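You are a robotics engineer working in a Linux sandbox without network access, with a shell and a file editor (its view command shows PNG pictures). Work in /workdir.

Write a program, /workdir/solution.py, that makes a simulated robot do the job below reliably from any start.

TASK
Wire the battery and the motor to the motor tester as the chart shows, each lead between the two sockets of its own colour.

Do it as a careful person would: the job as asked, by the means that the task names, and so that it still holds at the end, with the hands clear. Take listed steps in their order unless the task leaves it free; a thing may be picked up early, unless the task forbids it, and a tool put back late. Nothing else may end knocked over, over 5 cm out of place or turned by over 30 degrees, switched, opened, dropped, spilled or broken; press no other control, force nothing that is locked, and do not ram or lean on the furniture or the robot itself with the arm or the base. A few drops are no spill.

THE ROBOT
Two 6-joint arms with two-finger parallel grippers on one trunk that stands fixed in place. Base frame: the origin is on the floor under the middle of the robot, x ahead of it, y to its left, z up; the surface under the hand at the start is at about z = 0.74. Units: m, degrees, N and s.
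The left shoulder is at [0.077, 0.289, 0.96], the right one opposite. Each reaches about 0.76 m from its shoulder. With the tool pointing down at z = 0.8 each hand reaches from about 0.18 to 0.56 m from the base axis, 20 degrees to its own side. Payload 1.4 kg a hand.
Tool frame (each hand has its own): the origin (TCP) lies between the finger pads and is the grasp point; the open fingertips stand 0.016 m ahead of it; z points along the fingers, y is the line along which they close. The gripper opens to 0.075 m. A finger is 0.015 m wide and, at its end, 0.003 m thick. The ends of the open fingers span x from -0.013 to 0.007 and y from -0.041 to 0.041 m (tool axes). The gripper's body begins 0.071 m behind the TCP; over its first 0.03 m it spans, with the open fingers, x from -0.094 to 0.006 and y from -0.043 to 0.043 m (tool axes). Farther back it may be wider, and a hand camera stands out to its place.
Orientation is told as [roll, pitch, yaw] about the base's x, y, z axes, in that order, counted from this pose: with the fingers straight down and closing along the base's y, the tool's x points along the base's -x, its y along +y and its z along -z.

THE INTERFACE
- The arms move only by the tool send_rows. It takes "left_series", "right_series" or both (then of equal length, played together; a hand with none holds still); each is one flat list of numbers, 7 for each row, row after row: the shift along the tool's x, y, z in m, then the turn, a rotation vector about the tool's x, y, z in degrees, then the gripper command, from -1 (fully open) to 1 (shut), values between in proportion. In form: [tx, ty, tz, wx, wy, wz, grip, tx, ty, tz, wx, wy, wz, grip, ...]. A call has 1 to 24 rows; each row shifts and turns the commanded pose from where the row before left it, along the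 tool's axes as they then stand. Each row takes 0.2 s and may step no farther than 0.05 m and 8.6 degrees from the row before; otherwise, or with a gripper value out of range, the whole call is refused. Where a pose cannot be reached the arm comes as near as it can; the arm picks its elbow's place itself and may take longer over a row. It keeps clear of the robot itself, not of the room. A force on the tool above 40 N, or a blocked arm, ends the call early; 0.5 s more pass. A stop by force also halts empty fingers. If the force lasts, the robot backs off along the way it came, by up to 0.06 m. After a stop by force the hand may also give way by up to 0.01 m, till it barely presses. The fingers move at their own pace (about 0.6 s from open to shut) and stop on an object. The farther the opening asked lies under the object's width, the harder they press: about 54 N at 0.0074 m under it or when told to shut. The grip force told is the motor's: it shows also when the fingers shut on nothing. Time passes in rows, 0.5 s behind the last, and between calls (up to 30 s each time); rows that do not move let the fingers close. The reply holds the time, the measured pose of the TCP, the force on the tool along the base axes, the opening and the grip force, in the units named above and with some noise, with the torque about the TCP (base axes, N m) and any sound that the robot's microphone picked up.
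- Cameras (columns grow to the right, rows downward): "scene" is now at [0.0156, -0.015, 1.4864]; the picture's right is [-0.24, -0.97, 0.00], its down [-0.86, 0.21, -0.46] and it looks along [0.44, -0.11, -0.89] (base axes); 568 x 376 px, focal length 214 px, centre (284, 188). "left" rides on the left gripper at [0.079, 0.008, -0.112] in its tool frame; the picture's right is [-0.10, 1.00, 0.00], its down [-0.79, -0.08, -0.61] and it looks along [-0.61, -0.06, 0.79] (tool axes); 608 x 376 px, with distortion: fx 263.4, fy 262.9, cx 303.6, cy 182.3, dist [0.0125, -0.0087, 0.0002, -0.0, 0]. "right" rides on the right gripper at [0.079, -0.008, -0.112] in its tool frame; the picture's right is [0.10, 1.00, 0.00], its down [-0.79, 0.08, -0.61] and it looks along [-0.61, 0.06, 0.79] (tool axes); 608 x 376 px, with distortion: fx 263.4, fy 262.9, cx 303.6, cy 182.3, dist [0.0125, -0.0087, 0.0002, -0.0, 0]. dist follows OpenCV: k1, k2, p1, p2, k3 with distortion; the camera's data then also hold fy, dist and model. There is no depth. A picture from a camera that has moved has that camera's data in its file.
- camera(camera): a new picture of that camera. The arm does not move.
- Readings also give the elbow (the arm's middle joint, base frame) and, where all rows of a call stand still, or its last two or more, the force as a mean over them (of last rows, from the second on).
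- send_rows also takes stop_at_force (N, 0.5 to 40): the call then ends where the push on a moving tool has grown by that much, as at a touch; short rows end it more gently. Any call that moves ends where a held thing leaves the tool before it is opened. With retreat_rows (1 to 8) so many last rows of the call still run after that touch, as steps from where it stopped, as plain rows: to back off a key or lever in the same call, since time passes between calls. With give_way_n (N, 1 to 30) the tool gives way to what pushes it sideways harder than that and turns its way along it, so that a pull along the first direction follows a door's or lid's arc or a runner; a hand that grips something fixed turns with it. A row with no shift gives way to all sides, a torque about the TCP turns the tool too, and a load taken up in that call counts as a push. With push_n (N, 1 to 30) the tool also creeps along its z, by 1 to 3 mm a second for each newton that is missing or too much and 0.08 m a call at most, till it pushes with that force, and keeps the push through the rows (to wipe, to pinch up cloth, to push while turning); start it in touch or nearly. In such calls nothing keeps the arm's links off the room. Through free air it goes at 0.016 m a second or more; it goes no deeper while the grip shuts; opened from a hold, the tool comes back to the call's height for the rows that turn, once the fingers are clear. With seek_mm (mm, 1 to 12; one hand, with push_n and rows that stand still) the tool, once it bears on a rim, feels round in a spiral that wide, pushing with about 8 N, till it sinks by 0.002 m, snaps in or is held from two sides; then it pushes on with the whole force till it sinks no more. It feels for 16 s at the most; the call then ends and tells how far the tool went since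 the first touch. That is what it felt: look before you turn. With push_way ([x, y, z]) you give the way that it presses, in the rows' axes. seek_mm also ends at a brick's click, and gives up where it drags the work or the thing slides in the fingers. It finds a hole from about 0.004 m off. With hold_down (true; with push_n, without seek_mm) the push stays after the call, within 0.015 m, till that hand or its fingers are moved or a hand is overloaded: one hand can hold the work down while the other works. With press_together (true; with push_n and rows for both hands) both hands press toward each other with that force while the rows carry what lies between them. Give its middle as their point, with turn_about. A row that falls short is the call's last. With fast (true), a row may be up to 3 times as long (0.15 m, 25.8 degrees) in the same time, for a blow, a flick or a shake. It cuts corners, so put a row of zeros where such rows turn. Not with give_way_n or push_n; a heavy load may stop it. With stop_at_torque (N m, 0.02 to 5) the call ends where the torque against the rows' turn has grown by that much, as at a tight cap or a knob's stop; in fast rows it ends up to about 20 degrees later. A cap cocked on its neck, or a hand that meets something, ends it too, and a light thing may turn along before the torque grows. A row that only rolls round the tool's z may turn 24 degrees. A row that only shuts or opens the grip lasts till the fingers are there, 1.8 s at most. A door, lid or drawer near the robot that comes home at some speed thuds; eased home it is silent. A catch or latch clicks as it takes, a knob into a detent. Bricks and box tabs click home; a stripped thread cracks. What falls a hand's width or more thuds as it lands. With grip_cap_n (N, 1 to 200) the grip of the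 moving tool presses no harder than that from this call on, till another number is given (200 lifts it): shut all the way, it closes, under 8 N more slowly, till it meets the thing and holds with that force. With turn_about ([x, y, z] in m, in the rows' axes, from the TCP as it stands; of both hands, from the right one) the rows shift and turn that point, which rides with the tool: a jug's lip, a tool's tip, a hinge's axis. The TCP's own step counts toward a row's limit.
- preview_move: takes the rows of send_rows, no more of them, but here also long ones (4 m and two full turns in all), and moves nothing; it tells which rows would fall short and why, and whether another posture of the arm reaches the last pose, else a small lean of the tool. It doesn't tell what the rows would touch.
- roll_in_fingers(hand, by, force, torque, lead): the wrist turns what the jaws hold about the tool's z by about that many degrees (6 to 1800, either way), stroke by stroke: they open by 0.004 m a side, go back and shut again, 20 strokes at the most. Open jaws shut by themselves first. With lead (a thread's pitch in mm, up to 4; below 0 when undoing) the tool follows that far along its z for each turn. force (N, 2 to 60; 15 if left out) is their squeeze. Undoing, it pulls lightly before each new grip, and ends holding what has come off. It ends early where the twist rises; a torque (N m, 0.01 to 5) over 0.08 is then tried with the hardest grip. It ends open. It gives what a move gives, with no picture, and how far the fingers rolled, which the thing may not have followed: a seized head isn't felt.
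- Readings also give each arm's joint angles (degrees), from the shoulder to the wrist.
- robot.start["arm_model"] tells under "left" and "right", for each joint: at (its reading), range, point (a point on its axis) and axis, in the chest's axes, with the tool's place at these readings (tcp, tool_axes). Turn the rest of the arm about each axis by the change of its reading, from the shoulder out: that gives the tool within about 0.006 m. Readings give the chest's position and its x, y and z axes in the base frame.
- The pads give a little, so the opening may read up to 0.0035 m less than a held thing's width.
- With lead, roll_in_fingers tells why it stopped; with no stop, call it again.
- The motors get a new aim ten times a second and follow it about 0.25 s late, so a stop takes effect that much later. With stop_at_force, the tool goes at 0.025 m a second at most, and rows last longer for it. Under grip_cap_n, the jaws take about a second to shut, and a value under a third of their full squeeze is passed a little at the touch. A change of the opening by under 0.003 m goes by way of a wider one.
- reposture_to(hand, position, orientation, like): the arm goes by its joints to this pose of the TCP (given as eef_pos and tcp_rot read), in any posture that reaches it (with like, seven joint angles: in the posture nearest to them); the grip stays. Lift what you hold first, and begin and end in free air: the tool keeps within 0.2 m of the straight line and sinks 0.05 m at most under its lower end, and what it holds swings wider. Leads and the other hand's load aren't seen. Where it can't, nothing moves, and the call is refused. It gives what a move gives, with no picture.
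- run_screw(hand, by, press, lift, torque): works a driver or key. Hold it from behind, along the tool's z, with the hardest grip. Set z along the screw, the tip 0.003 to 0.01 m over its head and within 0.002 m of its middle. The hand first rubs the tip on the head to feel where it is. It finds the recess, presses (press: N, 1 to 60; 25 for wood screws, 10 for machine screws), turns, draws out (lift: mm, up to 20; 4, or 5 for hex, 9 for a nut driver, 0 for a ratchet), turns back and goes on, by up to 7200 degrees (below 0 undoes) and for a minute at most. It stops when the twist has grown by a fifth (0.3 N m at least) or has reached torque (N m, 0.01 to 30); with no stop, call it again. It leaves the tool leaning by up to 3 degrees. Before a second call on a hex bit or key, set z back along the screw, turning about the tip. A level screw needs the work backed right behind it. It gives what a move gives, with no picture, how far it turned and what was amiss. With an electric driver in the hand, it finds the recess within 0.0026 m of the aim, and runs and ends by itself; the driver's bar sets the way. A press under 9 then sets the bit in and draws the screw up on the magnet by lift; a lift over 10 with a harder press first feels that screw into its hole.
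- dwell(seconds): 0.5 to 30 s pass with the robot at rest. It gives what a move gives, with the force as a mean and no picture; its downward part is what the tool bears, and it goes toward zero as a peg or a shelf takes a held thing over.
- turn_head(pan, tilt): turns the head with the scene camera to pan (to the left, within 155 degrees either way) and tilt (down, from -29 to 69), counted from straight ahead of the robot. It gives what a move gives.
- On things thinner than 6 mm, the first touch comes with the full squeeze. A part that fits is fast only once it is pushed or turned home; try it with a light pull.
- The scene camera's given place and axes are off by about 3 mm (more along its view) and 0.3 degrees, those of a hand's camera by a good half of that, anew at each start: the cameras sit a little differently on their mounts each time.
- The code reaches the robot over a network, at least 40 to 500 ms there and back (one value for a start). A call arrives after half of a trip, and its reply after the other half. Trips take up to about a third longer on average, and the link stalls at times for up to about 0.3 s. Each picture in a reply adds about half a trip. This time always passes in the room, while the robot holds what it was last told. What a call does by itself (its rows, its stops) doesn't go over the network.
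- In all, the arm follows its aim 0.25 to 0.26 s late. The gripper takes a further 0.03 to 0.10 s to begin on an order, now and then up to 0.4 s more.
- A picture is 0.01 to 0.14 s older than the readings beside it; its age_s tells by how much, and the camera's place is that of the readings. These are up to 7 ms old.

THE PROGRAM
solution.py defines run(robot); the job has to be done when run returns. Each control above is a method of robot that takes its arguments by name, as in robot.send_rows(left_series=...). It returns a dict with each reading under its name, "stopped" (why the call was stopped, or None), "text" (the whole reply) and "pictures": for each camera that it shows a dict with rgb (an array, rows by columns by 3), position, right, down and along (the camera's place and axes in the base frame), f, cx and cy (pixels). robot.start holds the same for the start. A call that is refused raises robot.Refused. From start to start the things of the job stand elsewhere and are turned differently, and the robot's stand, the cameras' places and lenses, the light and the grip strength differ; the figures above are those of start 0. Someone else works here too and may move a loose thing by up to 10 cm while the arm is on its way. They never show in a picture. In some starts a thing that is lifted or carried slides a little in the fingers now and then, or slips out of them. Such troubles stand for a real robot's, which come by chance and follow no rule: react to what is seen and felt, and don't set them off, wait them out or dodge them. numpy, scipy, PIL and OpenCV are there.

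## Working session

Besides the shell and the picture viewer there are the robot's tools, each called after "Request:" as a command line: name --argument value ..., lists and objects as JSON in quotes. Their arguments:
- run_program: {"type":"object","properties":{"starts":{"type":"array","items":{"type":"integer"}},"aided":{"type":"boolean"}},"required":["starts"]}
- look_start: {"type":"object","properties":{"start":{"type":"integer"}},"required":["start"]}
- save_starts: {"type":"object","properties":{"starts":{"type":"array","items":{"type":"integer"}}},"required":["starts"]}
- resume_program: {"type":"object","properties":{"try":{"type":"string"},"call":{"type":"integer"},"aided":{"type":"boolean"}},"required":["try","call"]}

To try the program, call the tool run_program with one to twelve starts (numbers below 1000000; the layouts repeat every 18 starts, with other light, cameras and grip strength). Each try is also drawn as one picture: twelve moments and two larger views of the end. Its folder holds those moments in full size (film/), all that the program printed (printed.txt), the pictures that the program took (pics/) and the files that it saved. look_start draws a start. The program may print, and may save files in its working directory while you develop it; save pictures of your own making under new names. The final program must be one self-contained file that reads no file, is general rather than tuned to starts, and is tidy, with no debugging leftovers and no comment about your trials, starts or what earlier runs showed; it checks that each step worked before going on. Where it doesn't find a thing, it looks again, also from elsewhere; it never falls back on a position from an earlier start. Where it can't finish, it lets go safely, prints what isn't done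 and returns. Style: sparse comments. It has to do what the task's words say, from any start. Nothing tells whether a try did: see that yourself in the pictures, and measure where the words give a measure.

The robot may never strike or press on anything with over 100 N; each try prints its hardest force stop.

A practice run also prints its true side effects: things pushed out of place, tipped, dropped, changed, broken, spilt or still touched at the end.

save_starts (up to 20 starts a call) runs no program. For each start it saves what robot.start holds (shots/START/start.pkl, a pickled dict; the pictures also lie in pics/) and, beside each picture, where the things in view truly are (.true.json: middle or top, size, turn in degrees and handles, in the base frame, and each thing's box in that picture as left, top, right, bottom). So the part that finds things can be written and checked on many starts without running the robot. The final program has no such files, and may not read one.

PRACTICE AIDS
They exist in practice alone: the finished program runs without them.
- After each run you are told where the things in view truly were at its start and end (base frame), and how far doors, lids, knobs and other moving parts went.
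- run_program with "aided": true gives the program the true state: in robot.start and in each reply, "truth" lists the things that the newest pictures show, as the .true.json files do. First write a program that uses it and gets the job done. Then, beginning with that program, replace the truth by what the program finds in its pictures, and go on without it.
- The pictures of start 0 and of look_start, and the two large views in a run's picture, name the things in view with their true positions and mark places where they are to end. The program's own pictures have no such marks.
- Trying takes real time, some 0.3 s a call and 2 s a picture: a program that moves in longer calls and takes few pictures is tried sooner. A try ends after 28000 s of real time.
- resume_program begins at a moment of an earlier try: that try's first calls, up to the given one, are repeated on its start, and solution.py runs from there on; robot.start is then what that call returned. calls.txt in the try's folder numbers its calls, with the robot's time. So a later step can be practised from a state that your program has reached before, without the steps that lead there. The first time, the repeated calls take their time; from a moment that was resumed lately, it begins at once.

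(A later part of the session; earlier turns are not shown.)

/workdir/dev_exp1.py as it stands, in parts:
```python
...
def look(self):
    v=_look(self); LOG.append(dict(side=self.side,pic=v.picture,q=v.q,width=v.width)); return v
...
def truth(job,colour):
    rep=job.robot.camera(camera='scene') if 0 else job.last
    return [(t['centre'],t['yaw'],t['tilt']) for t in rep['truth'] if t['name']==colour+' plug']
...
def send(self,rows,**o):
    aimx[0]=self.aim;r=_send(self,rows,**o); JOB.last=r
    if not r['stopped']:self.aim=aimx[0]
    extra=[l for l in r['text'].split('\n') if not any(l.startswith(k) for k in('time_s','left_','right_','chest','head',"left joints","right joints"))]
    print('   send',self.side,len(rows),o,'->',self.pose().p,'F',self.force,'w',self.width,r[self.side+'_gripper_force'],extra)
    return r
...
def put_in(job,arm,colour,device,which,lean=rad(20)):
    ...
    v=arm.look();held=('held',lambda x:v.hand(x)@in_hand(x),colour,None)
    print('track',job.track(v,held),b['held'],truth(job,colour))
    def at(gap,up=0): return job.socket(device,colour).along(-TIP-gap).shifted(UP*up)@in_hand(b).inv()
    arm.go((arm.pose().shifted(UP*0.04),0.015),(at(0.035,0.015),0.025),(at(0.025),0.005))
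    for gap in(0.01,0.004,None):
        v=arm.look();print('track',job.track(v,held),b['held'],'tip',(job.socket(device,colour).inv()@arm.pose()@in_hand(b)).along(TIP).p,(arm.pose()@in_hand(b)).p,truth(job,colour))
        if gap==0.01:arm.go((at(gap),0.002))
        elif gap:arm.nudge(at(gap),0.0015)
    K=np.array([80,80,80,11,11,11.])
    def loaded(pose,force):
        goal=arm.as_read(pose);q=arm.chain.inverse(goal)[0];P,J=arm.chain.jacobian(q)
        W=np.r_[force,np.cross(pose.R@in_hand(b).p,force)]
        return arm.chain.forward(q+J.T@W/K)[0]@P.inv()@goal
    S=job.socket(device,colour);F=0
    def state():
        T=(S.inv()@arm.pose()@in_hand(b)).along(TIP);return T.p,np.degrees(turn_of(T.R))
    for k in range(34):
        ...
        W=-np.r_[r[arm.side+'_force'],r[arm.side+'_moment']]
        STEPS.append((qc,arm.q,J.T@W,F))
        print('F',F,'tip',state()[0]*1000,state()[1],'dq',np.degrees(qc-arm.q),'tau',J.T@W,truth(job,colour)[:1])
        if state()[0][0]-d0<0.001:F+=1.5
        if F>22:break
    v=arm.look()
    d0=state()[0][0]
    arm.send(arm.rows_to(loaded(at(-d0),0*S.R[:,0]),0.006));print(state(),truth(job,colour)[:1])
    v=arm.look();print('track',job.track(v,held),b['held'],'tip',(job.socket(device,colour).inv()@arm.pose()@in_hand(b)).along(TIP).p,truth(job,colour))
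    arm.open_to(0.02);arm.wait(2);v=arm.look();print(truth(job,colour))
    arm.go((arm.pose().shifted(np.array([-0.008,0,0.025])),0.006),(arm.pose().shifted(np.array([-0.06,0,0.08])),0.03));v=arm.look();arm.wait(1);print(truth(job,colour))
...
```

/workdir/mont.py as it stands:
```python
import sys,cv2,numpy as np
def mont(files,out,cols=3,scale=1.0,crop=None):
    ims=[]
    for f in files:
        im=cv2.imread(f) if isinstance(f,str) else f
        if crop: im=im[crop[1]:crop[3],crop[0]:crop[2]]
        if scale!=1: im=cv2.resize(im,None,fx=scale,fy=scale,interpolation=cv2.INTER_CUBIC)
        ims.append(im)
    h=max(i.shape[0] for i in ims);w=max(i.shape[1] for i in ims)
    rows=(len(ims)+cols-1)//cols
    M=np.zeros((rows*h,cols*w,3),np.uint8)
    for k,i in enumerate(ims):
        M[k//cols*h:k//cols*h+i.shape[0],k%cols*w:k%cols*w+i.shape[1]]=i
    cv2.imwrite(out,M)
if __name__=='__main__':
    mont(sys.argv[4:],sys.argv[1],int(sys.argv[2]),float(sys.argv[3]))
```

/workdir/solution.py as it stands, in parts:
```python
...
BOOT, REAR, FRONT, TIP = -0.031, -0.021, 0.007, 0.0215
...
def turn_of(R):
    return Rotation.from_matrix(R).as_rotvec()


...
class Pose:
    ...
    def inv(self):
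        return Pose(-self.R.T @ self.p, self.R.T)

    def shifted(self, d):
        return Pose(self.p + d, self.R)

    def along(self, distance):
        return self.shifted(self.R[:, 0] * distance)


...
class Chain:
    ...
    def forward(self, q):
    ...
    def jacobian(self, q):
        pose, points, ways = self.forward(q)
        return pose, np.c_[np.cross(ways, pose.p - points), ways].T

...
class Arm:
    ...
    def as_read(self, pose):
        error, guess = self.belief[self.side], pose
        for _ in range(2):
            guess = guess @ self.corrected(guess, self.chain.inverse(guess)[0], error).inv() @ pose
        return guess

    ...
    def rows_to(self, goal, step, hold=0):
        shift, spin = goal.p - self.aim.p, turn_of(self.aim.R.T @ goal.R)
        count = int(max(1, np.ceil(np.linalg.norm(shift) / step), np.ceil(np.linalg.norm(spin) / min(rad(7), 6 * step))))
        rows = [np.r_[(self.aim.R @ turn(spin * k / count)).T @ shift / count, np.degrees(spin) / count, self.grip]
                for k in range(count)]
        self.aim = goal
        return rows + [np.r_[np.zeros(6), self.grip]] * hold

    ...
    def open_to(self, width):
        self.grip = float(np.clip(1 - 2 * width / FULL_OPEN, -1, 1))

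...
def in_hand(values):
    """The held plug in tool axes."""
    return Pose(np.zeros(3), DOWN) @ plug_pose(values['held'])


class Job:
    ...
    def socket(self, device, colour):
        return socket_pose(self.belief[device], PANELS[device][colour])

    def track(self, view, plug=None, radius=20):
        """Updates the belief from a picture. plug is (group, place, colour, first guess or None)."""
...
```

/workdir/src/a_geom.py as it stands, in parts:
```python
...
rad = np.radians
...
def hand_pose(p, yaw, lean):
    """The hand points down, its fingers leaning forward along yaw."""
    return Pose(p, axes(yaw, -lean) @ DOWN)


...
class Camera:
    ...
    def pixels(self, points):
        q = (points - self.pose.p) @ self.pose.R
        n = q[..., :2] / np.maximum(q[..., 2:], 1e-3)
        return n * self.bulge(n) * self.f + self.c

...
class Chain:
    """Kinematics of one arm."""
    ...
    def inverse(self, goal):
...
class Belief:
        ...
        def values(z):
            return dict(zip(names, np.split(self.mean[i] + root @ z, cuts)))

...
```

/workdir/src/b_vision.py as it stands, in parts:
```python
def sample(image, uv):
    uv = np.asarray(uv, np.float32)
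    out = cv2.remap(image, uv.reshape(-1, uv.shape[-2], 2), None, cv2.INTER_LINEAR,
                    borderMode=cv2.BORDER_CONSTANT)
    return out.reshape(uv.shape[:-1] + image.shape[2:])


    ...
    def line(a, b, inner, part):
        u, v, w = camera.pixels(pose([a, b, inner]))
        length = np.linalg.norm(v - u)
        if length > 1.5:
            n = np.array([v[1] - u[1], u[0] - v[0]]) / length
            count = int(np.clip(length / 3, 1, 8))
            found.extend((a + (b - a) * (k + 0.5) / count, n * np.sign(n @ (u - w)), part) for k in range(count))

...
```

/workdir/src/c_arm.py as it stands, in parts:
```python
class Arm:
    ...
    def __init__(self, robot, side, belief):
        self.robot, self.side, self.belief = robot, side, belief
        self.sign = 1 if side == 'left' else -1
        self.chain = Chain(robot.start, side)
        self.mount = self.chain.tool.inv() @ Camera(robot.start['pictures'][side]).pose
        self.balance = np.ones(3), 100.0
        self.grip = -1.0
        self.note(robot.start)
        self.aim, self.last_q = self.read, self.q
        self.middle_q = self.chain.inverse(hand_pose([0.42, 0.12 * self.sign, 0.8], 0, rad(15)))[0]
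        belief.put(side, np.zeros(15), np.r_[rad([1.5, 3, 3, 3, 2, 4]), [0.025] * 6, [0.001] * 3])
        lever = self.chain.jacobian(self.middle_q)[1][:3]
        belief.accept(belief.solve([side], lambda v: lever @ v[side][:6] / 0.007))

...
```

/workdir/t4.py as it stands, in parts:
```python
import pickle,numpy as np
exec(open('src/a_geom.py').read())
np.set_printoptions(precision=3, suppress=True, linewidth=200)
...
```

```bash
cd /workdir; cat > t5.py <<'E'
import pickle,json,glob,numpy as np,cv2
exec(''.join(open('src/'+f).read() for f in('a_geom.py','b_vision.py','c_arm.py','d_job.py')))
from mont import mont
ims=[]
for s in range(18):
    st=pickle.load(open(f'shots/{s}/start.pkl','rb'))
    T={}
    for f in glob.glob(f'shots/{s}/pics/*.true.json'):
        for t in json.load(open(f))['things']:T[(t['name'],tuple(t['centre']))]=t
    print(s,[(t['centre'],t['yaw']) for t in T.values() if 'chart' in t['name']],[(t['name'][:3],t['centre'][0],t['centre'][1],int(t['yaw']+90)) for t in sorted(T.values(),key=lambda t:-t['centre'][1]) if 'plug' in t['name']])
    xs=np.arange(0.72,0.2,-0.002);ys=np.arange(0.5,-0.5,-0.002)
    G=np.stack(np.broadcast_arrays(xs[:,None],ys[None],0.77),-1)
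    p=st['pictures']['scene'];im=sample(p['rgb'],Camera(p).pixels(G))[...,::-1].copy()
    for x in(0.3,0.4,0.5,0.6):cv2.line(im,(0,int((0.72-x)/0.002)),(12,int((0.72-x)/0.002)),(0,0,255),1)
    for y in np.arange(-0.4,0.5,0.1):cv2.line(im,(int((0.5-y)/0.002),0),(int((0.5-y)/0.002),12 if abs(y)>0.01 else 30),(0,0,255),1)
    cv2.putText(im,str(s),(15,25),0,0.7,(0,0,255),2);ims.append(im)
mont(ims,'v/a.png',3,1)
E
python3 t5.py
```

```text
0 [] [('bla', 0.438, 0.244, 1), ('bla', 0.439, 0.196, 1), ('ora', 0.412, 0.064, -28), ('ora', 0.389, 0.022, -28), ('red', 0.444, -0.027, 4), ('red', 0.447, -0.074, 4), ('blu', 0.393, -0.114, -8), ('blu', 0.386, -0.162, -8), ('yel', 0.36, -0.242, 31), ('yel', 0.385, -0.284, 31)]
1 [] [('bla', 0.371, 0.272, 4), ('bla', 0.374, 0.224, 4), ('ora', 0.458, 0.177, 1), ('ora', 0.459, 0.129, 1), ('red', 0.43, 0.091, 6), ('red', 0.435, 0.043, 6), ('blu', 0.406, 0.01, 2), ('blu', 0.407, -0.038, 2), ('yel', 0.395, -0.108, -10), ('yel', 0.387, -0.155, -10)]
2 [] [('bla', 0.408, 0.139, 32), ('bla', 0.434, 0.098, 32), ('ora', 0.318, -0.036, 7), ('red', 0.421, -0.042, 11), ('ora', 0.324, -0.084, 7), ('red', 0.43, -0.09, 11), ('yel', 0.417, -0.134, 14), ('blu', 0.355, -0.163, -31), ('yel', 0.429, -0.181, 14), ('blu', 0.331, -0.204, -31)]
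3 [] [('bla', 0.311, 0.205, -10), ('bla', 0.303, 0.158, -10), ('ora', 0.418, 0.112, 4), ('ora', 0.422, 0.064, 4), ('red', 0.339, 0.046, 31), ('red', 0.36, 0.0, 30), ('blu', 0.445, -0.01, -16), ('blu', 0.432, -0.056, -15), ('yel', 0.422, -0.121, -34), ('yel', 0.396, -0.162, -34)]
4 [] [('bla', 0.321, 0.208, -5), ('ora', 0.447, 0.164, -25), ('bla', 0.317, 0.16, -5), ('ora', 0.427, 0.12, -25), ('red', 0.354, 0.084, -3), ('blu', 0.433, 0.075, -23), ('red', 0.35, 0.036, -4), ('blu', 0.414, 0.031, -23), ('yel', 0.327, -0.101, 0), ('yel', 0.326, -0.149, 0)]
5 [] [('bla', 0.375, 0.375, -17), ('bla', 0.361, 0.329, -17), ('ora', 0.363, 0.217, -7), ('ora', 0.357, 0.17, -7), ('red', 0.322, 0.131, -9), ('red', 0.315, 0.084, -9), ('blu', 0.315, 0.041, -9), ('blu', 0.308, -0.007, -9), ('yel', 0.334, -0.064, -12), ('yel', 0.324, -0.111, -12)]
6 [] [('bla', 0.471, 0.297, -36), ('bla', 0.443, 0.258, -36), ('ora', 0.473, 0.177, 28), ('ora', 0.496, 0.135, 28), ('red', 0.407, 0.079, -18), ('red', 0.392, 0.033, -18), ('blu', 0.485, 0.029, 24), ('blu', 0.491, -0.018, 27), ('yel', 0.483, -0.111, 211), ('yel', 0.48, -0.135, 172)]
7 [] [('bla', 0.421, 0.171, 7), ('bla', 0.427, 0.123, 7), ('ora', 0.372, 0.088, 19), ('ora', 0.384, 0.072, 32), ('red', 0.41, -0.018, -25), ('red', 0.389, -0.061, -26), ('blu', 0.43, -0.105, -7), ('yel', 0.317, -0.134, -3), ('blu', 0.425, -0.153, -7), ('yel', 0.315, -0.182, -3)]
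8 [] [('bla', 0.311, 0.259, -13), ('bla', 0.3, 0.213, -13), ('ora', 0.39, 0.165, 5), ('red', 0.326, 0.16, -5), ('ora', 0.394, 0.117, 5), ('red', 0.322, 0.112, -5), ('blu', 0.34, 0.046, -2), ('blu', 0.338, -0.002, -2), ('yel', 0.346, -0.073, 7), ('yel', 0.352, -0.12, 7)]
9 [] [('bla', 0.558, 0.36, -10), ('bla', 0.55, 0.312, -10), ('ora', 0.428, 0.197, 35), ('ora', 0.458, 0.156, 34), ('red', 0.446, 0.108, -12), ('red', 0.434, 0.056, -15), ('blu', 0.496, 0.034, -17), ('blu', 0.482, -0.012, -17), ('yel', 0.493, -0.136, -32), ('yel', 0.468, -0.177, -32)]
10 [] [('bla', 0.363, 0.142, 0), ('bla', 0.362, 0.094, 0), ('ora', 0.381, 0.042, 12), ('ora', 0.391, -0.005, 11), ('red', 0.332, -0.038, -3), ('red', 0.327, -0.085, -4), ('blu', 0.358, -0.129, -13), ('blu', 0.347, -0.176, -13), ('yel', 0.388, -0.246, -34), ('yel', 0.361, -0.286, -34)]
11 [] [('bla', 0.423, 0.34, -25), ('bla', 0.403, 0.296, -25), ('ora', 0.367, 0.213, 8), ('ora', 0.374, 0.165, 8), ('red', 0.417, 0.121, -10), ('red', 0.408, 0.074, -10), ('blu', 0.439, 0.031, -7), ('blu', 0.434, -0.017, -7), ('yel', 0.388, -0.089, 18), ('yel', 0.403, -0.134, 18)]
12 [] [('bla', 0.353, 0.137, -35), ('bla', 0.325, 0.098, -35), ('ora', 0.359, 0.044, -21), ('ora', 0.342, -0.001, -21), ('red', 0.424, -0.051, -22), ('red', 0.406, -0.095, -22), ('blu', 0.382, -0.169, 2), ('blu', 0.383, -0.217, 2), ('yel', 0.405, -0.261, 8), ('yel', 0.412, -0.308, 8)]
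13 [] [('bla', 0.329, 0.137, 31), ('bla', 0.355, 0.099, 31), ('ora', 0.351, 0.032, -7), ('ora', 0.343, -0.016, -8), ('red', 0.415, -0.074, 7), ('red', 0.421, -0.122, 7), ('blu', 0.39, -0.168, 1), ('blu', 0.391, -0.216, 1), ('yel', 0.301, -0.244, 28), ('yel', 0.324, -0.286, 28)]
14 [] [('bla', 0.331, 0.13, -2), ('bla', 0.329, 0.082, -2), ('ora', 0.378, 0.029, 27), ('ora', 0.402, -0.014, 28), ('red', 0.384, -0.071, -23), ('red', 0.366, -0.118, -23), ('blu', 0.425, -0.141, 13), ('blu', 0.436, -0.187, 13), ('yel', 0.363, -0.248, 14), ('yel', 0.375, -0.295, 14)]
15 [] [('bla', 0.34, 0.259, 31), ('bla', 0.363, 0.219, 31), ('ora', 0.44, 0.191, -6), ('ora', 0.441, 0.177, 11), ('red', 0.433, 0.072, 13), ('blu', 0.332, 0.059, -5), ('red', 0.443, 0.025, 13), ('blu', 0.328, 0.011, -5), ('yel', 0.339, -0.04, -17), ('yel', 0.324, -0.086, -17)]
16 [] [('bla', 0.396, 0.206, 6), ('bla', 0.401, 0.158, 6), ('ora', 0.366, 0.125, -6), ('ora', 0.361, 0.077, -6), ('red', 0.293, 0.023, 16), ('red', 0.306, -0.024, 16), ('blu', 0.377, -0.052, -21), ('blu', 0.36, -0.097, -21), ('yel', 0.386, -0.212, 18), ('yel', 0.401, -0.257, 18)]
17 [] [('bla', 0.404, 0.272, 31), ('bla', 0.428, 0.231, 30), ('ora', 0.36, 0.16, -37), ('ora', 0.331, 0.122, -38), ('red', 0.433, 0.074, -15), ('red', 0.42, 0.028, -15), ('blu', 0.355, -0.024, 18), ('blu', 0.369, -0.07, 18), ('yel', 0.436, -0.113, 13), ('yel', 0.447, -0.16, 13)]
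```

View /workdir/v/a.png

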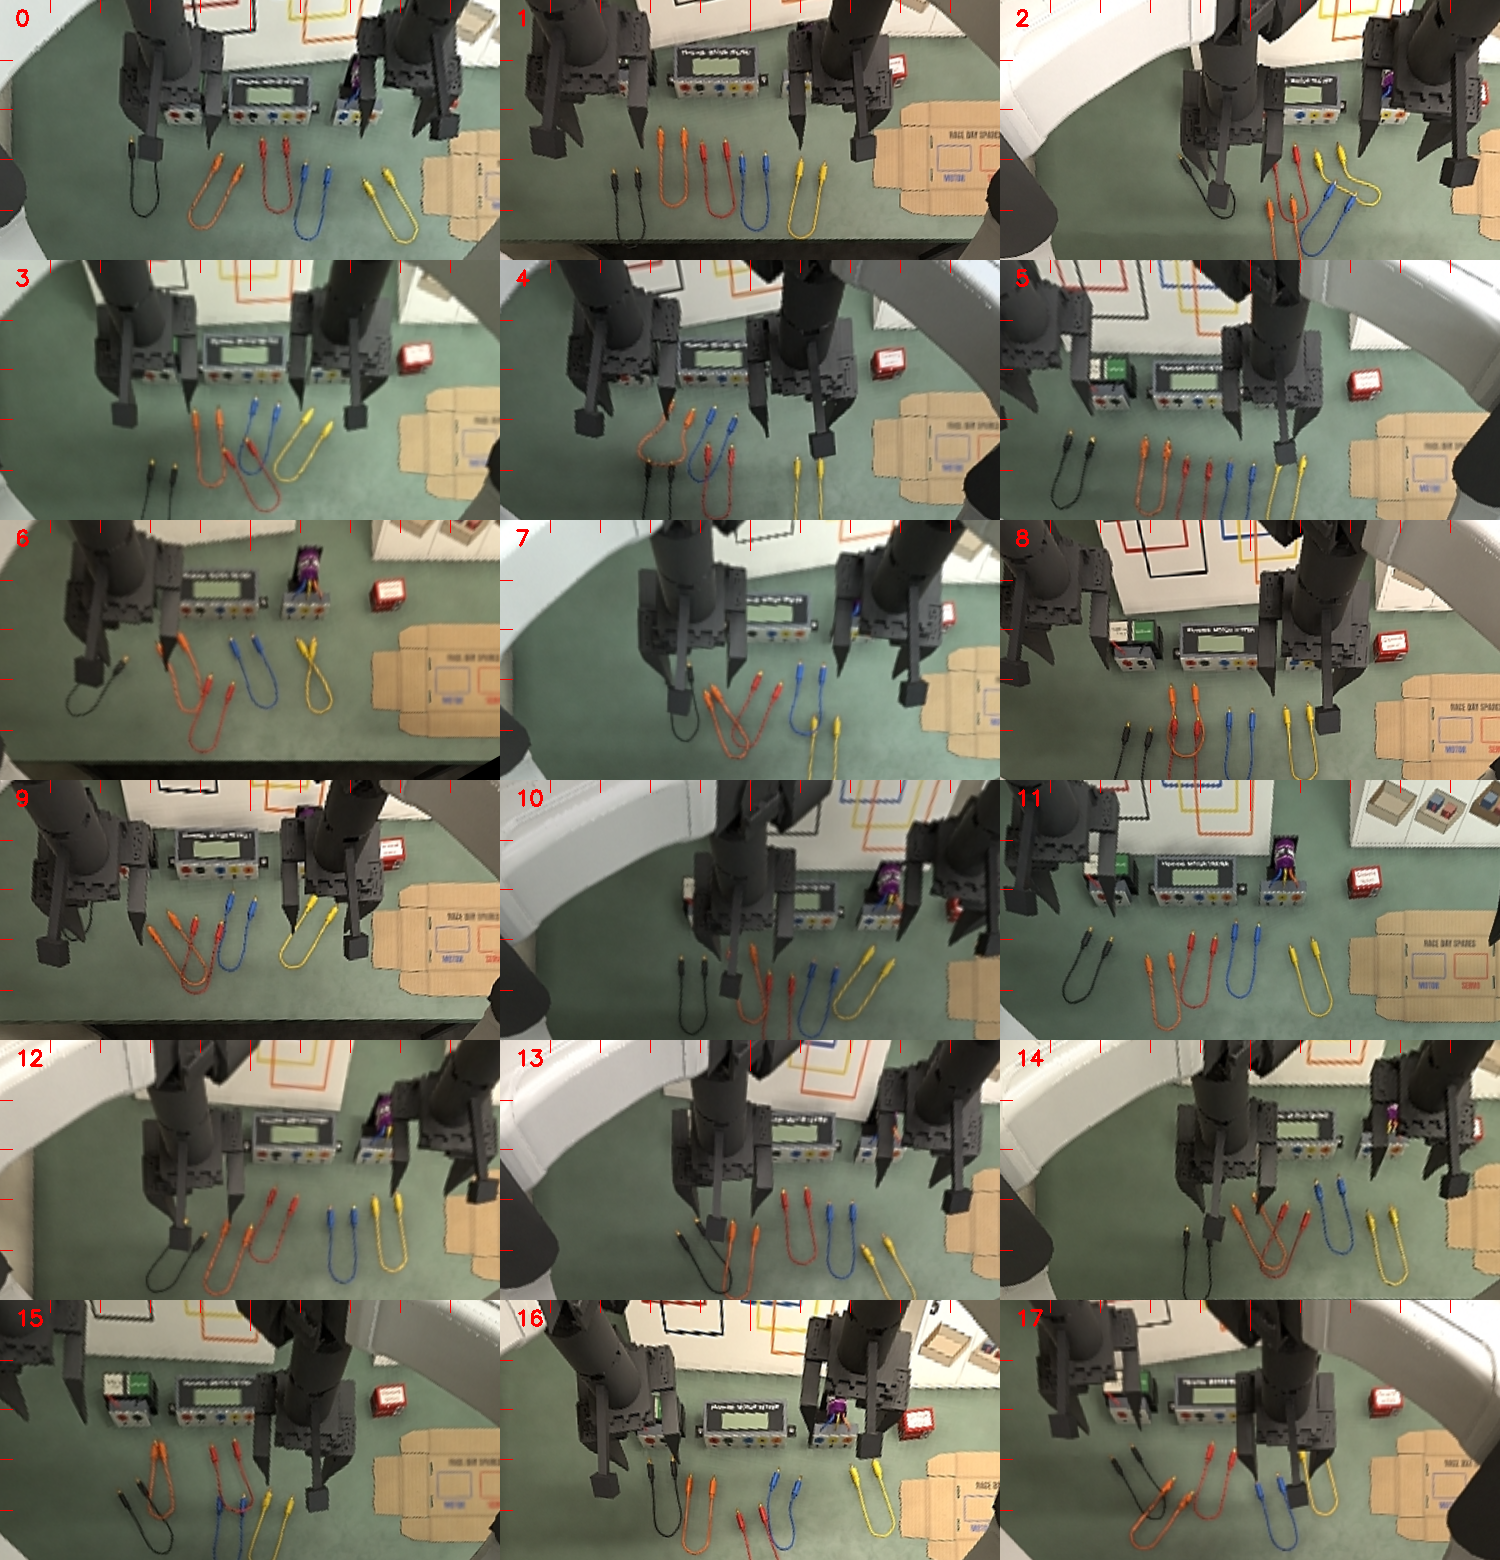

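```bash
cd /workdir; cat > t6.py <<'E'
import pickle,json,glob,numpy as np,cv2,time
exec(''.join(open('src/'+f).read() for f in('a_geom.py','b_vision.py','c_arm.py','d_job.py')))
np.set_printoptions(precision=3, suppress=True, linewidth=200)
from mont import mont
st=pickle.load(open('shots/0/start.pkl','rb'))
ch=Chain(st,'left');print(np.degrees(ch.limits))
for x in(0.45,0.5,0.53,0.55,0.56,0.57):
    t=time.time();q,m=ch.inverse(hand_pose([x,0.05,0.785],0,rad(20)));print(x,np.degrees(q),m,time.time()-t)
for p in([0.2,0.3,0.98],[0.25,0.3,0.95]):print(np.degrees(ch.inverse(hand_pose(p,0,0))[0]))
ims=[]
for s in(0,2,10,12,13,14):
    st=pickle.load(open(f'shots/{s}/start.pkl','rb'))
    xs=np.arange(0.9,0.0,-0.003);ys=np.arange(0.8,-0.7,-0.003)
    G=np.stack(np.broadcast_arrays(xs[:,None],ys[None],0.74),-1)
    p=st['pictures']['scene'];im=sample(p['rgb'],Camera(p).pixels(G))[...,::-1].copy()
    for x in np.arange(0.1,0.9,0.1):cv2.line(im,(0,int((0.9-x)/0.003)),(12,int((0.9-x)/0.003)),(0,0,255),1)
    for y in np.arange(-0.6,0.8,0.1):cv2.line(im,(int((0.8-y)/0.003),0),(int((0.8-y)/0.003),12 if abs(y)>0.01 else 30),(0,0,255),1)
    ims.append(im)
mont(ims,'v/a.png',3,1)
E
python3 t6.py
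```

```text
[[-148.  173.]
 [ -88.  118.]
 [   2.  175.]
 [ -88.   88.]
 [   2.  178.]
 [-118.  118.]]
0.45 [ 33.706  45.035  86.994  31.131 100.945  32.084] 1.8567239302019423e-06 0.001422882080078125
0.5 [30.479 54.182 69.902 38.507 99.994 28.947] 2.6408717036309497e-06 0.00086212158203125
0.53 [28.798 61.226 56.365 44.725 99.487 27.322] 1.2973623578460118e-05 0.0008029937744140625
0.55 [27.769 67.479 44.118 50.559 99.173 26.329] 5.686111321704195e-07 0.00092315673828125
0.56 [27.28  71.787 35.569 54.725 99.023 25.857] 5.190442179213909e-06 0.0009195804595947266
0.57 [26.806 79.893 19.241 62.874 98.877 25.401] 9.594501236131693e-06 0.0012316703796386719
[ -0.013 -19.413 120.614  78.805  90.004  -0.011]
[ -0.01   -7.849 118.733  69.122  90.004  -0.008]
```

View /workdir/v/a.png

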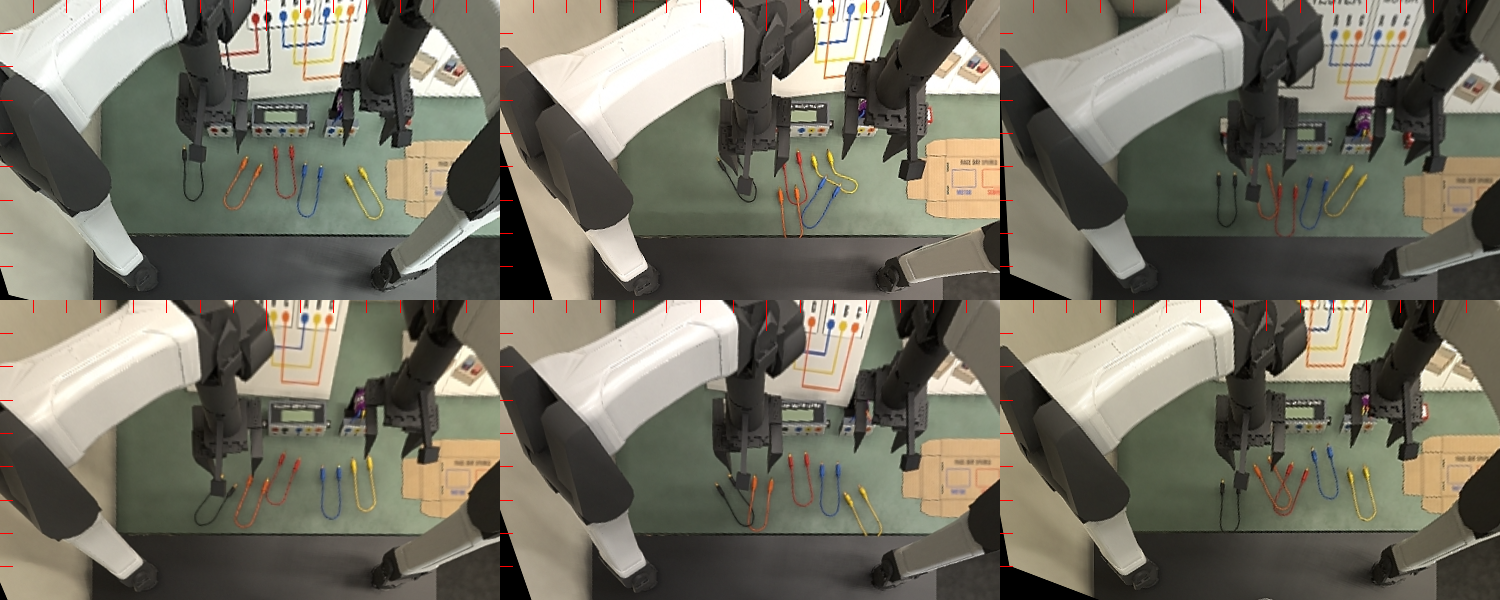

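View /workdir/runs/007_start0/pics/006_left.png

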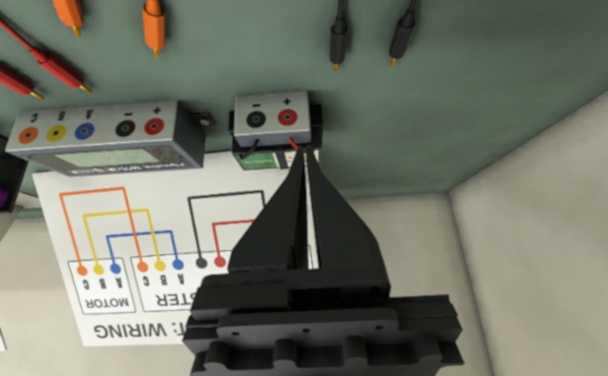

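```bash
cd /workdir; python3 - <<'E'
s=open('dev_exp1.py').read()
a=s.index("    K=np.array([80"); b=s.index("    v=arm.look();print('track',job.track(v,held),b['held'],'tip',(job.socket(device,colour).inv()@arm.pose()@in_hand(b)).along(TIP).p,truth(job,colour))\n    arm.open_to(0.02)")
new='''    K=np.array([200,300,300,14,14,14.])
    S=job.socket(device,colour)
    def loaded(depth,F,off=(0,0)):
        pose=at(-depth).shifted(S.R@np.r_[0,off]);force=F*S.R[:,0]
        goal=arm.as_read(pose);q=arm.chain.inverse(goal)[0];P,J=arm.chain.jacobian(q)
        W=np.r_[force,np.cross(pose.R@in_hand(b).p,force)]
        return arm.chain.forward(q+J.T@W/K)[0]@P.inv()@goal
    def state():
        T=(S.inv()@arm.pose()@in_hand(b)).along(TIP);return T.p*1000,np.degrees(turn_of(T.R))
    def step(depth,F,off=(0,0),st=0.002):
        arm.send(arm.rows_to(loaded(depth,F,off),st));print('STEP',depth,F,off,*state(),arm.force,truth(job,colour)[:1])
    for off in[(0,0),(0.002,0),(-0.002,0),(0,0.002),(0,-0.002),(0.0035,0),(-0.0035,0),(0,0.0035),(0,-0.0035),(0,0.005)]:
        step(-0.02,0,off,0.004);step(-0.001,0,off);step(0.005,2,off);step(0.008,5,off,0.003);step(0.004,-3,off,0.004);step(-0.004,0,off,0.004)
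    step(-0.02,0);step(0.004,1)
    for d,F in((0.009,6),(0.0145,10),(0.0145,12),(0.0145,14),(0.0145,16),(0.0145,18),(0.0145,0),(0.0145,-4),(0.0145,-7),(0.0145,-10),(0.0145,-13),(0.0145,-16),(0.0145,0)):
        step(d,F,st=0.005)
        if F==-13 and state()[0][0]<0:break
'''
s=s[:a]+new+s[b:]
open('dev_exp1.py','w').write(s)
E
cat src/*.py dev_exp1.py > solution.py
```

```text
(no output)
```

Request:
run_program --starts '[0]' --aided true

```text
start 0: the program ran to its end; ended at 224 s after 104 calls; force stops 0; side effects: none; picture: runs/008_start0/film.png
truly, at the start (base frame, m): black lead middle [0.349, 0.218, 0.743]; black plug middle [0.438, 0.244, 0.746], turned -89.0 degrees; black plug middle [0.439, 0.196, 0.746], turned -89.0 degrees; orange lead middle [0.321, 0.086, 0.743]; orange plug middle [0.412, 0.064, 0.746], turned -118.0 degrees; orange plug middle [0.389, 0.022, 0.746], turned -118.0 degrees; red lead middle [0.356, -0.057, 0.743]; red plug middle [0.444, -0.027, 0.746], turned -86.0 degrees; red plug middle [0.447, -0.074, 0.746], turned -86.0 degrees; blue lead middle [0.301, -0.125, 0.743]; blue plug middle [0.393, -0.114, 0.746], turned -98.0 degrees; blue plug middle [0.386, -0.162, 0.746], turned -98.0 degrees; yellow lead middle [0.295, -0.308, 0.743]; yellow plug middle [0.36, -0.242, 0.746], turned -59.0 degrees; yellow plug middle [0.385, -0.284, 0.746], turned -59.0 degrees; brown card tray left inner wall middle [0.363, -0.386, 0.741], turned to 0.0 degrees (shut 90.0, open 0.0)
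truly, at the end (base frame, m): black lead middle [0.349, 0.218, 0.743]; black plug middle [0.438, 0.244, 0.746], turned -89.0 degrees; black plug middle [0.439, 0.196, 0.746], turned -89.0 degrees; orange lead middle [0.321, 0.086, 0.743]; orange plug middle [0.412, 0.064, 0.746], turned -118.0 degrees; orange plug middle [0.389, 0.022, 0.746], turned -118.0 degrees; red lead middle [0.358, -0.055, 0.743]; red plug middle [0.445, -0.026, 0.746], turned -87.0 degrees; red plug middle [0.449, -0.074, 0.746], turned -86.0 degrees; blue lead middle [0.336, -0.086, 0.744]; blue plug middle [0.432, -0.058, 0.746], turned -91.0 degrees; blue plug middle [0.407, -0.161, 0.746], turned -124.0 degrees; yellow lead middle [0.295, -0.308, 0.743]; yellow plug middle [0.36, -0.242, 0.746], turned -59.0 degrees; yellow plug middle [0.385, -0.284, 0.746], turned -59.0 degrees; wiring chart middle [0.703, -0.032, 0.873], turned -85.0 degrees
truly, parts that move: brown card tray left inner wall turns from 90 (shut) to 0 (open) degrees: 0 at the start, 0 to 0 on the way, 0 at the end
right 2 {} -> [ 0.4474 -0.0522  0.7876] F [-13.1   1.8   3. ] w 0.0108 54.2 []
STEP 0.0145 12 (0, 0) [ 7.4648 -3.4482  4.3422] [ 0.5525  3.3982 -0.0673] [-13.1   1.8   3. ] [([0.468, -0.046, 0.774], -89.0, 85)]
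   send right 2 {} -> [ 0.4547 -0.0514  0.7856] F [-9.8  1.5 -5.7] w 0.0108 54.0 []
STEP 0.0145 14 (0, 0) [15.1379 -2.8329  3.5152] [ 1.0422  1.7642 -0.5005] [-9.8  1.5 -5.7] [([0.475, -0.046, 0.771], -89.0, 86)]
   send right 2 {} -> [ 0.4565 -0.0521  0.7852] F [-18.7  -2.   -5.6] w 0.0108 54.3 []
STEP 0.0145 16 (0, 0) [17.0579 -3.6899  3.2657] [ 1.0228  1.4603 -0.687 ] [-18.7  -2.   -5.6] [([0.476, -0.046, 0.771], -89.0, 86)]
   send right 2 {} -> [ 0.4576 -0.0524  0.7856] F [-14.9   2.   -4.3] w 0.0108 54.2 []
STEP 0.0145 18 (0, 0) [18.107  -4.0439  3.8029] [ 1.014   1.3533 -0.7812] [-14.9   2.   -4.3] [([0.477, -0.046, 0.771], -89.0, 86)]
   send right 17 {} -> [ 0.451  -0.0481  0.7846] F [ 1.6  2.8 -2.8] w 0.0108 54.3 []
STEP 0.0145 0 (0, 0) [11.4689  0.7551  2.4594] [0.8368 1.7722 0.0325] [ 1.6  2.8 -2.8] [([0.477, -0.046, 0.771], -89.0, 86)]
   send right 4 {} -> [ 0.4491 -0.0475  0.7838] F [ 1.  -0.2 -5.1] w 0.0108 54.2 []
STEP 0.0145 -4 (0, 0) [9.4392 1.5343 1.3246] [0.8642 2.2835 0.3088] [ 1.  -0.2 -5.1] [([0.477, -0.046, 0.771], -89.0, 86)]
   send right 3 {} -> [ 0.4467 -0.047   0.7831] F [ 4.1  1.1 -5.4] w 0.0108 53.6 []
STEP 0.0145 -7 (0, 0) [6.9068 2.1306 0.3144] [0.8851 2.7864 0.4864] [ 4.1  1.1 -5.4] [([0.477, -0.046, 0.771], -89.0, 86)]
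   send right 3 {} -> [ 0.4454 -0.0458  0.7828] F [ 7.   0.  -3.9] w 0.0108 54.5 []
STEP 0.0145 -10 (0, 0) [ 5.5534  3.392  -0.1769] [0.7966 2.9938 0.6449] [ 7.   0.  -3.9] [([0.477, -0.046, 0.771], -89.0, 86)]
   send right 3 {} -> [ 0.4057 -0.0557  0.7809] F [-2.1 -0.7  0.6] w 0.0108 53.9 []
STEP 0.0145 -13 (0, 0) [-36.6158  -6.5985  -8.018 ] [-1.6614 11.9854  1.772 ] [-2.1 -0.7  0.6] [([0.432, -0.056, 0.767], -88.0, 77)]
track (np.float32(150.0), np.float32(0.8888889)) [ 0.0132 -0.0001 -0.0163 -0.011   0.346 ] tip [-0.0363 -0.0103 -0.0079] [([0.432, -0.056, 0.767], -88.0, 77), ([0.405, -0.163, 0.746], -125.0, 90)]
   send right 2 {} -> [ 0.4055 -0.0592  0.7808] F [1. 0. 1.] w 0.02 0.0 []
[([0.432, -0.058, 0.746], -91.0, 90), ([0.407, -0.161, 0.746], -124.0, 90)]
   send right 9 {} -> [ 0.3498 -0.0596  0.8668] F [ 2.3  0.4 -0.6] w 0.02 0.1 []
   send right 1 {} -> [ 0.35   -0.0596  0.8667] F [ 1.3  0.1 -0.5] w 0.02 0.1 []
[([0.432, -0.058, 0.746], -91.0, 90), ([0.407, -0.161, 0.746], -124.0, 90)]
```

```bash
cd /workdir; grep -E "^STEP|heard|stopped" runs/008_start0/printed.txt | sed 's/   send right//; s/\[(\[/[/' | grep -vE "STEP -0.02|STEP 0.004 -3|STEP -0.004" | cut -c1-200
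```

```text
 7 {'stop_at_force': 4} -> [ 0.3686 -0.1134  0.7571] F [0.9 0.  2.6] w 0.0304 0.0 ["stopped in row 6 (right hand): the force on the tool changed by as much as was asked; the commanded pose now lies on
STEP -0.001 0 (0, 0) [ 0.3301 -0.0704 -0.0998] [ 0.3474 -0.1692 -0.284 ] [-2.5 -0.3 -0.8] [0.466, -0.046, 0.77], -90.0, 90)]
STEP 0.005 2 (0, 0) [ 5.2519 -0.8424  0.2028] [-0.058   0.3533 -0.3762] [-5.2 -2.2 -1.8] [0.47, -0.046, 0.77], -90.0, 89)]
STEP 0.008 5 (0, 0) [10.0079 -1.0853  0.7102] [ 0.2057 -0.055  -0.5573] [-6.3 -2.9 -0.9] [0.474, -0.046, 0.77], -90.0, 90)]
STEP -0.001 0 (0.002, 0) [1.1243 3.1187 0.1443] [ 0.3954 -0.3016 -0.643 ] [-3.1 -2.3  0.3] [0.467, -0.043, 0.77], -90.0, 90)]
STEP 0.005 2 (0.002, 0) [ 2.7344  2.1352 -0.5   ] [ 0.4312  1.04   -0.2363] [-3.8 -0.9  1.9] [0.467, -0.043, 0.77], -89.0, 89)]
STEP 0.008 5 (0.002, 0) [ 4.0271  1.1081 -0.4638] [ 0.1951  1.6564 -0.262 ] [-8.8 -0.4 -0.2] [0.467, -0.043, 0.77], -89.0, 88)]
STEP -0.001 0 (-0.002, 0) [ 1.0636 -2.1012  1.8127] [ 0.5317 -0.18   -0.6137] [-3.  -1.9  0.3] [0.467, -0.048, 0.772], -90.0, 90)]
STEP 0.005 2 (-0.002, 0) [ 5.458  -1.0451  0.4353] [ 0.6192  0.4503 -0.242 ] [-3.2 -0.8 -2. ] [0.47, -0.046, 0.77], -89.0, 89)]
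STEP 0.008 5 (-0.002, 0) [11.0595 -1.7236  0.9315] [ 0.6892 -0.0647 -0.5835] [-5.9  0.  -1.1] [0.475, -0.046, 0.77], -90.0, 90)]
STEP -0.001 0 (0, 0.002) [ 1.3335 -0.212   4.1606] [ 0.2751  0.2243 -0.5342] [-2.1 -2.1  0.5] [0.467, -0.046, 0.774], -90.0, 90)]
STEP 0.005 2 (0, 0.002) [ 2.7172 -1.2415  3.535 ] [ 0.196   1.3653 -0.1498] [-3.7  0.9  1.2] [0.467, -0.046, 0.774], -89.0, 88)]
STEP 0.008 5 (0, 0.002) [ 4.7087 -1.7289  2.5128] [ 0.2182  1.57   -0.1578] [-6.8 -0.3 -0.8] [0.468, -0.046, 0.772], -89.0, 88)]
STEP -0.001 0 (0, -0.002) [ 1.9402 -0.473   1.4961] [ 0.4549  0.0241 -0.5571] [-2.4 -1.4 -0.6] [0.468, -0.046, 0.772], -90.0, 90)]
STEP 0.005 2 (0, -0.002) [ 5.7806 -1.0529  0.496 ] [ 0.7303  0.7466 -0.3213] [-5.  -0.7 -2. ] [0.471, -0.046, 0.77], -89.0, 89)]
STEP 0.008 5 (0, -0.002) [11.1662 -1.3385  1.1076] [ 0.5296  0.4432 -0.5752] [-7.7 -0.8 -1.6] [0.475, -0.046, 0.77], -90.0, 89)]
STEP -0.001 0 (0.0035, 0) [1.4086 3.8808 3.8992] [ 0.6343  0.2048 -0.397 ] [-2.8 -1.5 -0.2] [0.467, -0.042, 0.774], -90.0, 90)]
STEP 0.005 2 (0.0035, 0) [2.7287 2.2008 2.0978] [ 0.1601  1.1472 -0.241 ] [-5.1 -0.2  0.6] [0.467, -0.043, 0.773], -89.0, 88)]
STEP 0.008 5 (0.0035, 0) [4.3374 1.385  1.3875] [ 0.2986  1.754  -0.2327] [-4.6  1.6 -1. ] [0.467, -0.043, 0.771], -89.0, 88)]
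STEP -0.001 0 (-0.0035, 0) [ 1.252  -3.3658  4.2004] [ 0.6774  0.234  -0.4978] [-2.2 -1.2 -0.3] [0.467, -0.049, 0.774], -90.0, 90)]
STEP 0.005 2 (-0.0035, 0) [ 3.048  -4.8793  2.8033] [ 0.3022  1.1749 -0.2075] [-5.7 -0.3  0.9] [0.467, -0.049, 0.773], -89.0, 88)]
STEP 0.008 5 (-0.0035, 0) [ 4.134  -4.9497  2.7723] [ 0.3597  1.8891 -0.1372] [-9.6 -1.3  2.2] [0.468, -0.049, 0.773], -89.0, 87)]
STEP -0.001 0 (0, 0.0035) [ 1.788  -0.4602  8.3447] [ 0.583   0.6215 -0.5504] [-3.  -1.3  0.4] [0.467, -0.046, 0.778], -90.0, 89)]
STEP 0.005 2 (0, 0.0035) [ 3.0118 -1.8351  8.1918] [ 0.3884  1.4564 -0.2871] [-3.9  0.6  0.9] [0.467, -0.047, 0.779], -89.0, 88)]
STEP 0.008 5 (0, 0.0035) [ 4.1105 -2.844   6.9678] [ 0.3481  1.9742 -0.2409] [-5.5  2.   1.6] [0.467, -0.047, 0.777], -89.0, 87)]
STEP -0.001 0 (0, -0.0035) [ 1.7675 -0.44    2.4818] [ 0.6699  0.4242 -0.5071] [-1.8 -0.4 -0.6] [0.467, -0.046, 0.773], -90.0, 89)]
STEP 0.005 2 (0, -0.0035) [ 6.1107 -1.587   0.7386] [ 0.7448  1.0445 -0.4348] [-4.2  0.1 -2.1] [0.47, -0.046, 0.771], -90.0, 88)]
STEP 0.008 5 (0, -0.0035) [11.0578 -1.5491  1.3097] [ 0.667   0.8553 -0.4597] [-7.4 -1.3 -3.3] [0.475, -0.046, 0.771], -90.0, 88)]
STEP -0.001 0 (0, 0.005) [ 1.7762 -0.7812 13.4368] [ 0.8574  0.2167 -0.4287] [-3.  -1.3  0.4] [0.467, -0.046, 0.783], -90.0, 89)]
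STEP 0.005 2 (0, 0.005) [ 3.0176 -1.9287  9.9137] [ 0.5147  1.863  -0.2717] [-1.4  2.7  1.1] [0.467, -0.047, 0.78], -89.0, 88)]
STEP 0.008 5 (0, 0.005) [ 4.3051 -2.7551 10.0874] [ 0.3602  2.176  -0.1495] [-9.4 -0.8 -1.4] [0.467, -0.047, 0.78], -89.0, 87)]
STEP 0.004 1 (0, 0) [ 2.6553 -0.2305  4.9629] [0.5022 1.6633 0.0375] [-6.3 -1.3  1.6] [0.467, -0.045, 0.776], -89.0, 88)]
STEP 0.009 6 (0, 0) [ 4.8804 -1.8174  4.5177] [0.5704 2.384  0.0066] [-6.2  2.1  0.6] [0.467, -0.046, 0.774], -89.0, 87)]
STEP 0.0145 10 (0, 0) [ 6.6578 -2.8138  4.3385] [ 0.6471  3.396  -0.0352] [-15.2  -0.8   0.7] [0.468, -0.046, 0.775], -89.0, 85)]
STEP 0.0145 12 (0, 0) [ 7.4648 -3.4482  4.3422] [ 0.5525  3.3982 -0.0673] [-13.1   1.8   3. ] [0.468, -0.046, 0.774], -89.0, 85)]
STEP 0.0145 14 (0, 0) [15.1379 -2.8329  3.5152] [ 1.0422  1.7642 -0.5005] [-9.8  1.5 -5.7] [0.475, -0.046, 0.771], -89.0, 86)]
STEP 0.0145 16 (0, 0) [17.0579 -3.6899  3.2657] [ 1.0228  1.4603 -0.687 ] [-18.7  -2.   -5.6] [0.476, -0.046, 0.771], -89.0, 86)]
STEP 0.0145 18 (0, 0) [18.107  -4.0439  3.8029] [ 1.014   1.3533 -0.7812] [-14.9   2.   -4.3] [0.477, -0.046, 0.771], -89.0, 86)]
STEP 0.0145 0 (0, 0) [11.4689  0.7551  2.4594] [0.8368 1.7722 0.0325] [ 1.6  2.8 -2.8] [0.477, -0.046, 0.771], -89.0, 86)]
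STEP 0.0145 -4 (0, 0) [9.4392 1.5343 1.3246] [0.8642 2.2835 0.3088] [ 1.  -0.2 -5.1] [0.477, -0.046, 0.771], -89.0, 86)]
STEP 0.0145 -7 (0, 0) [6.9068 2.1306 0.3144] [0.8851 2.7864 0.4864] [ 4.1  1.1 -5.4] [0.477, -0.046, 0.771], -89.0, 86)]
STEP 0.0145 -10 (0, 0) [ 5.5534  3.392  -0.1769] [0.7966 2.9938 0.6449] [ 7.   0.  -3.9] [0.477, -0.046, 0.771], -89.0, 86)]
STEP 0.0145 -13 (0, 0) [-36.6158  -6.5985  -8.018 ] [-1.6614 11.9854  1.772 ] [-2.1 -0.7  0.6] [0.432, -0.056, 0.767], -88.0, 77)]
```

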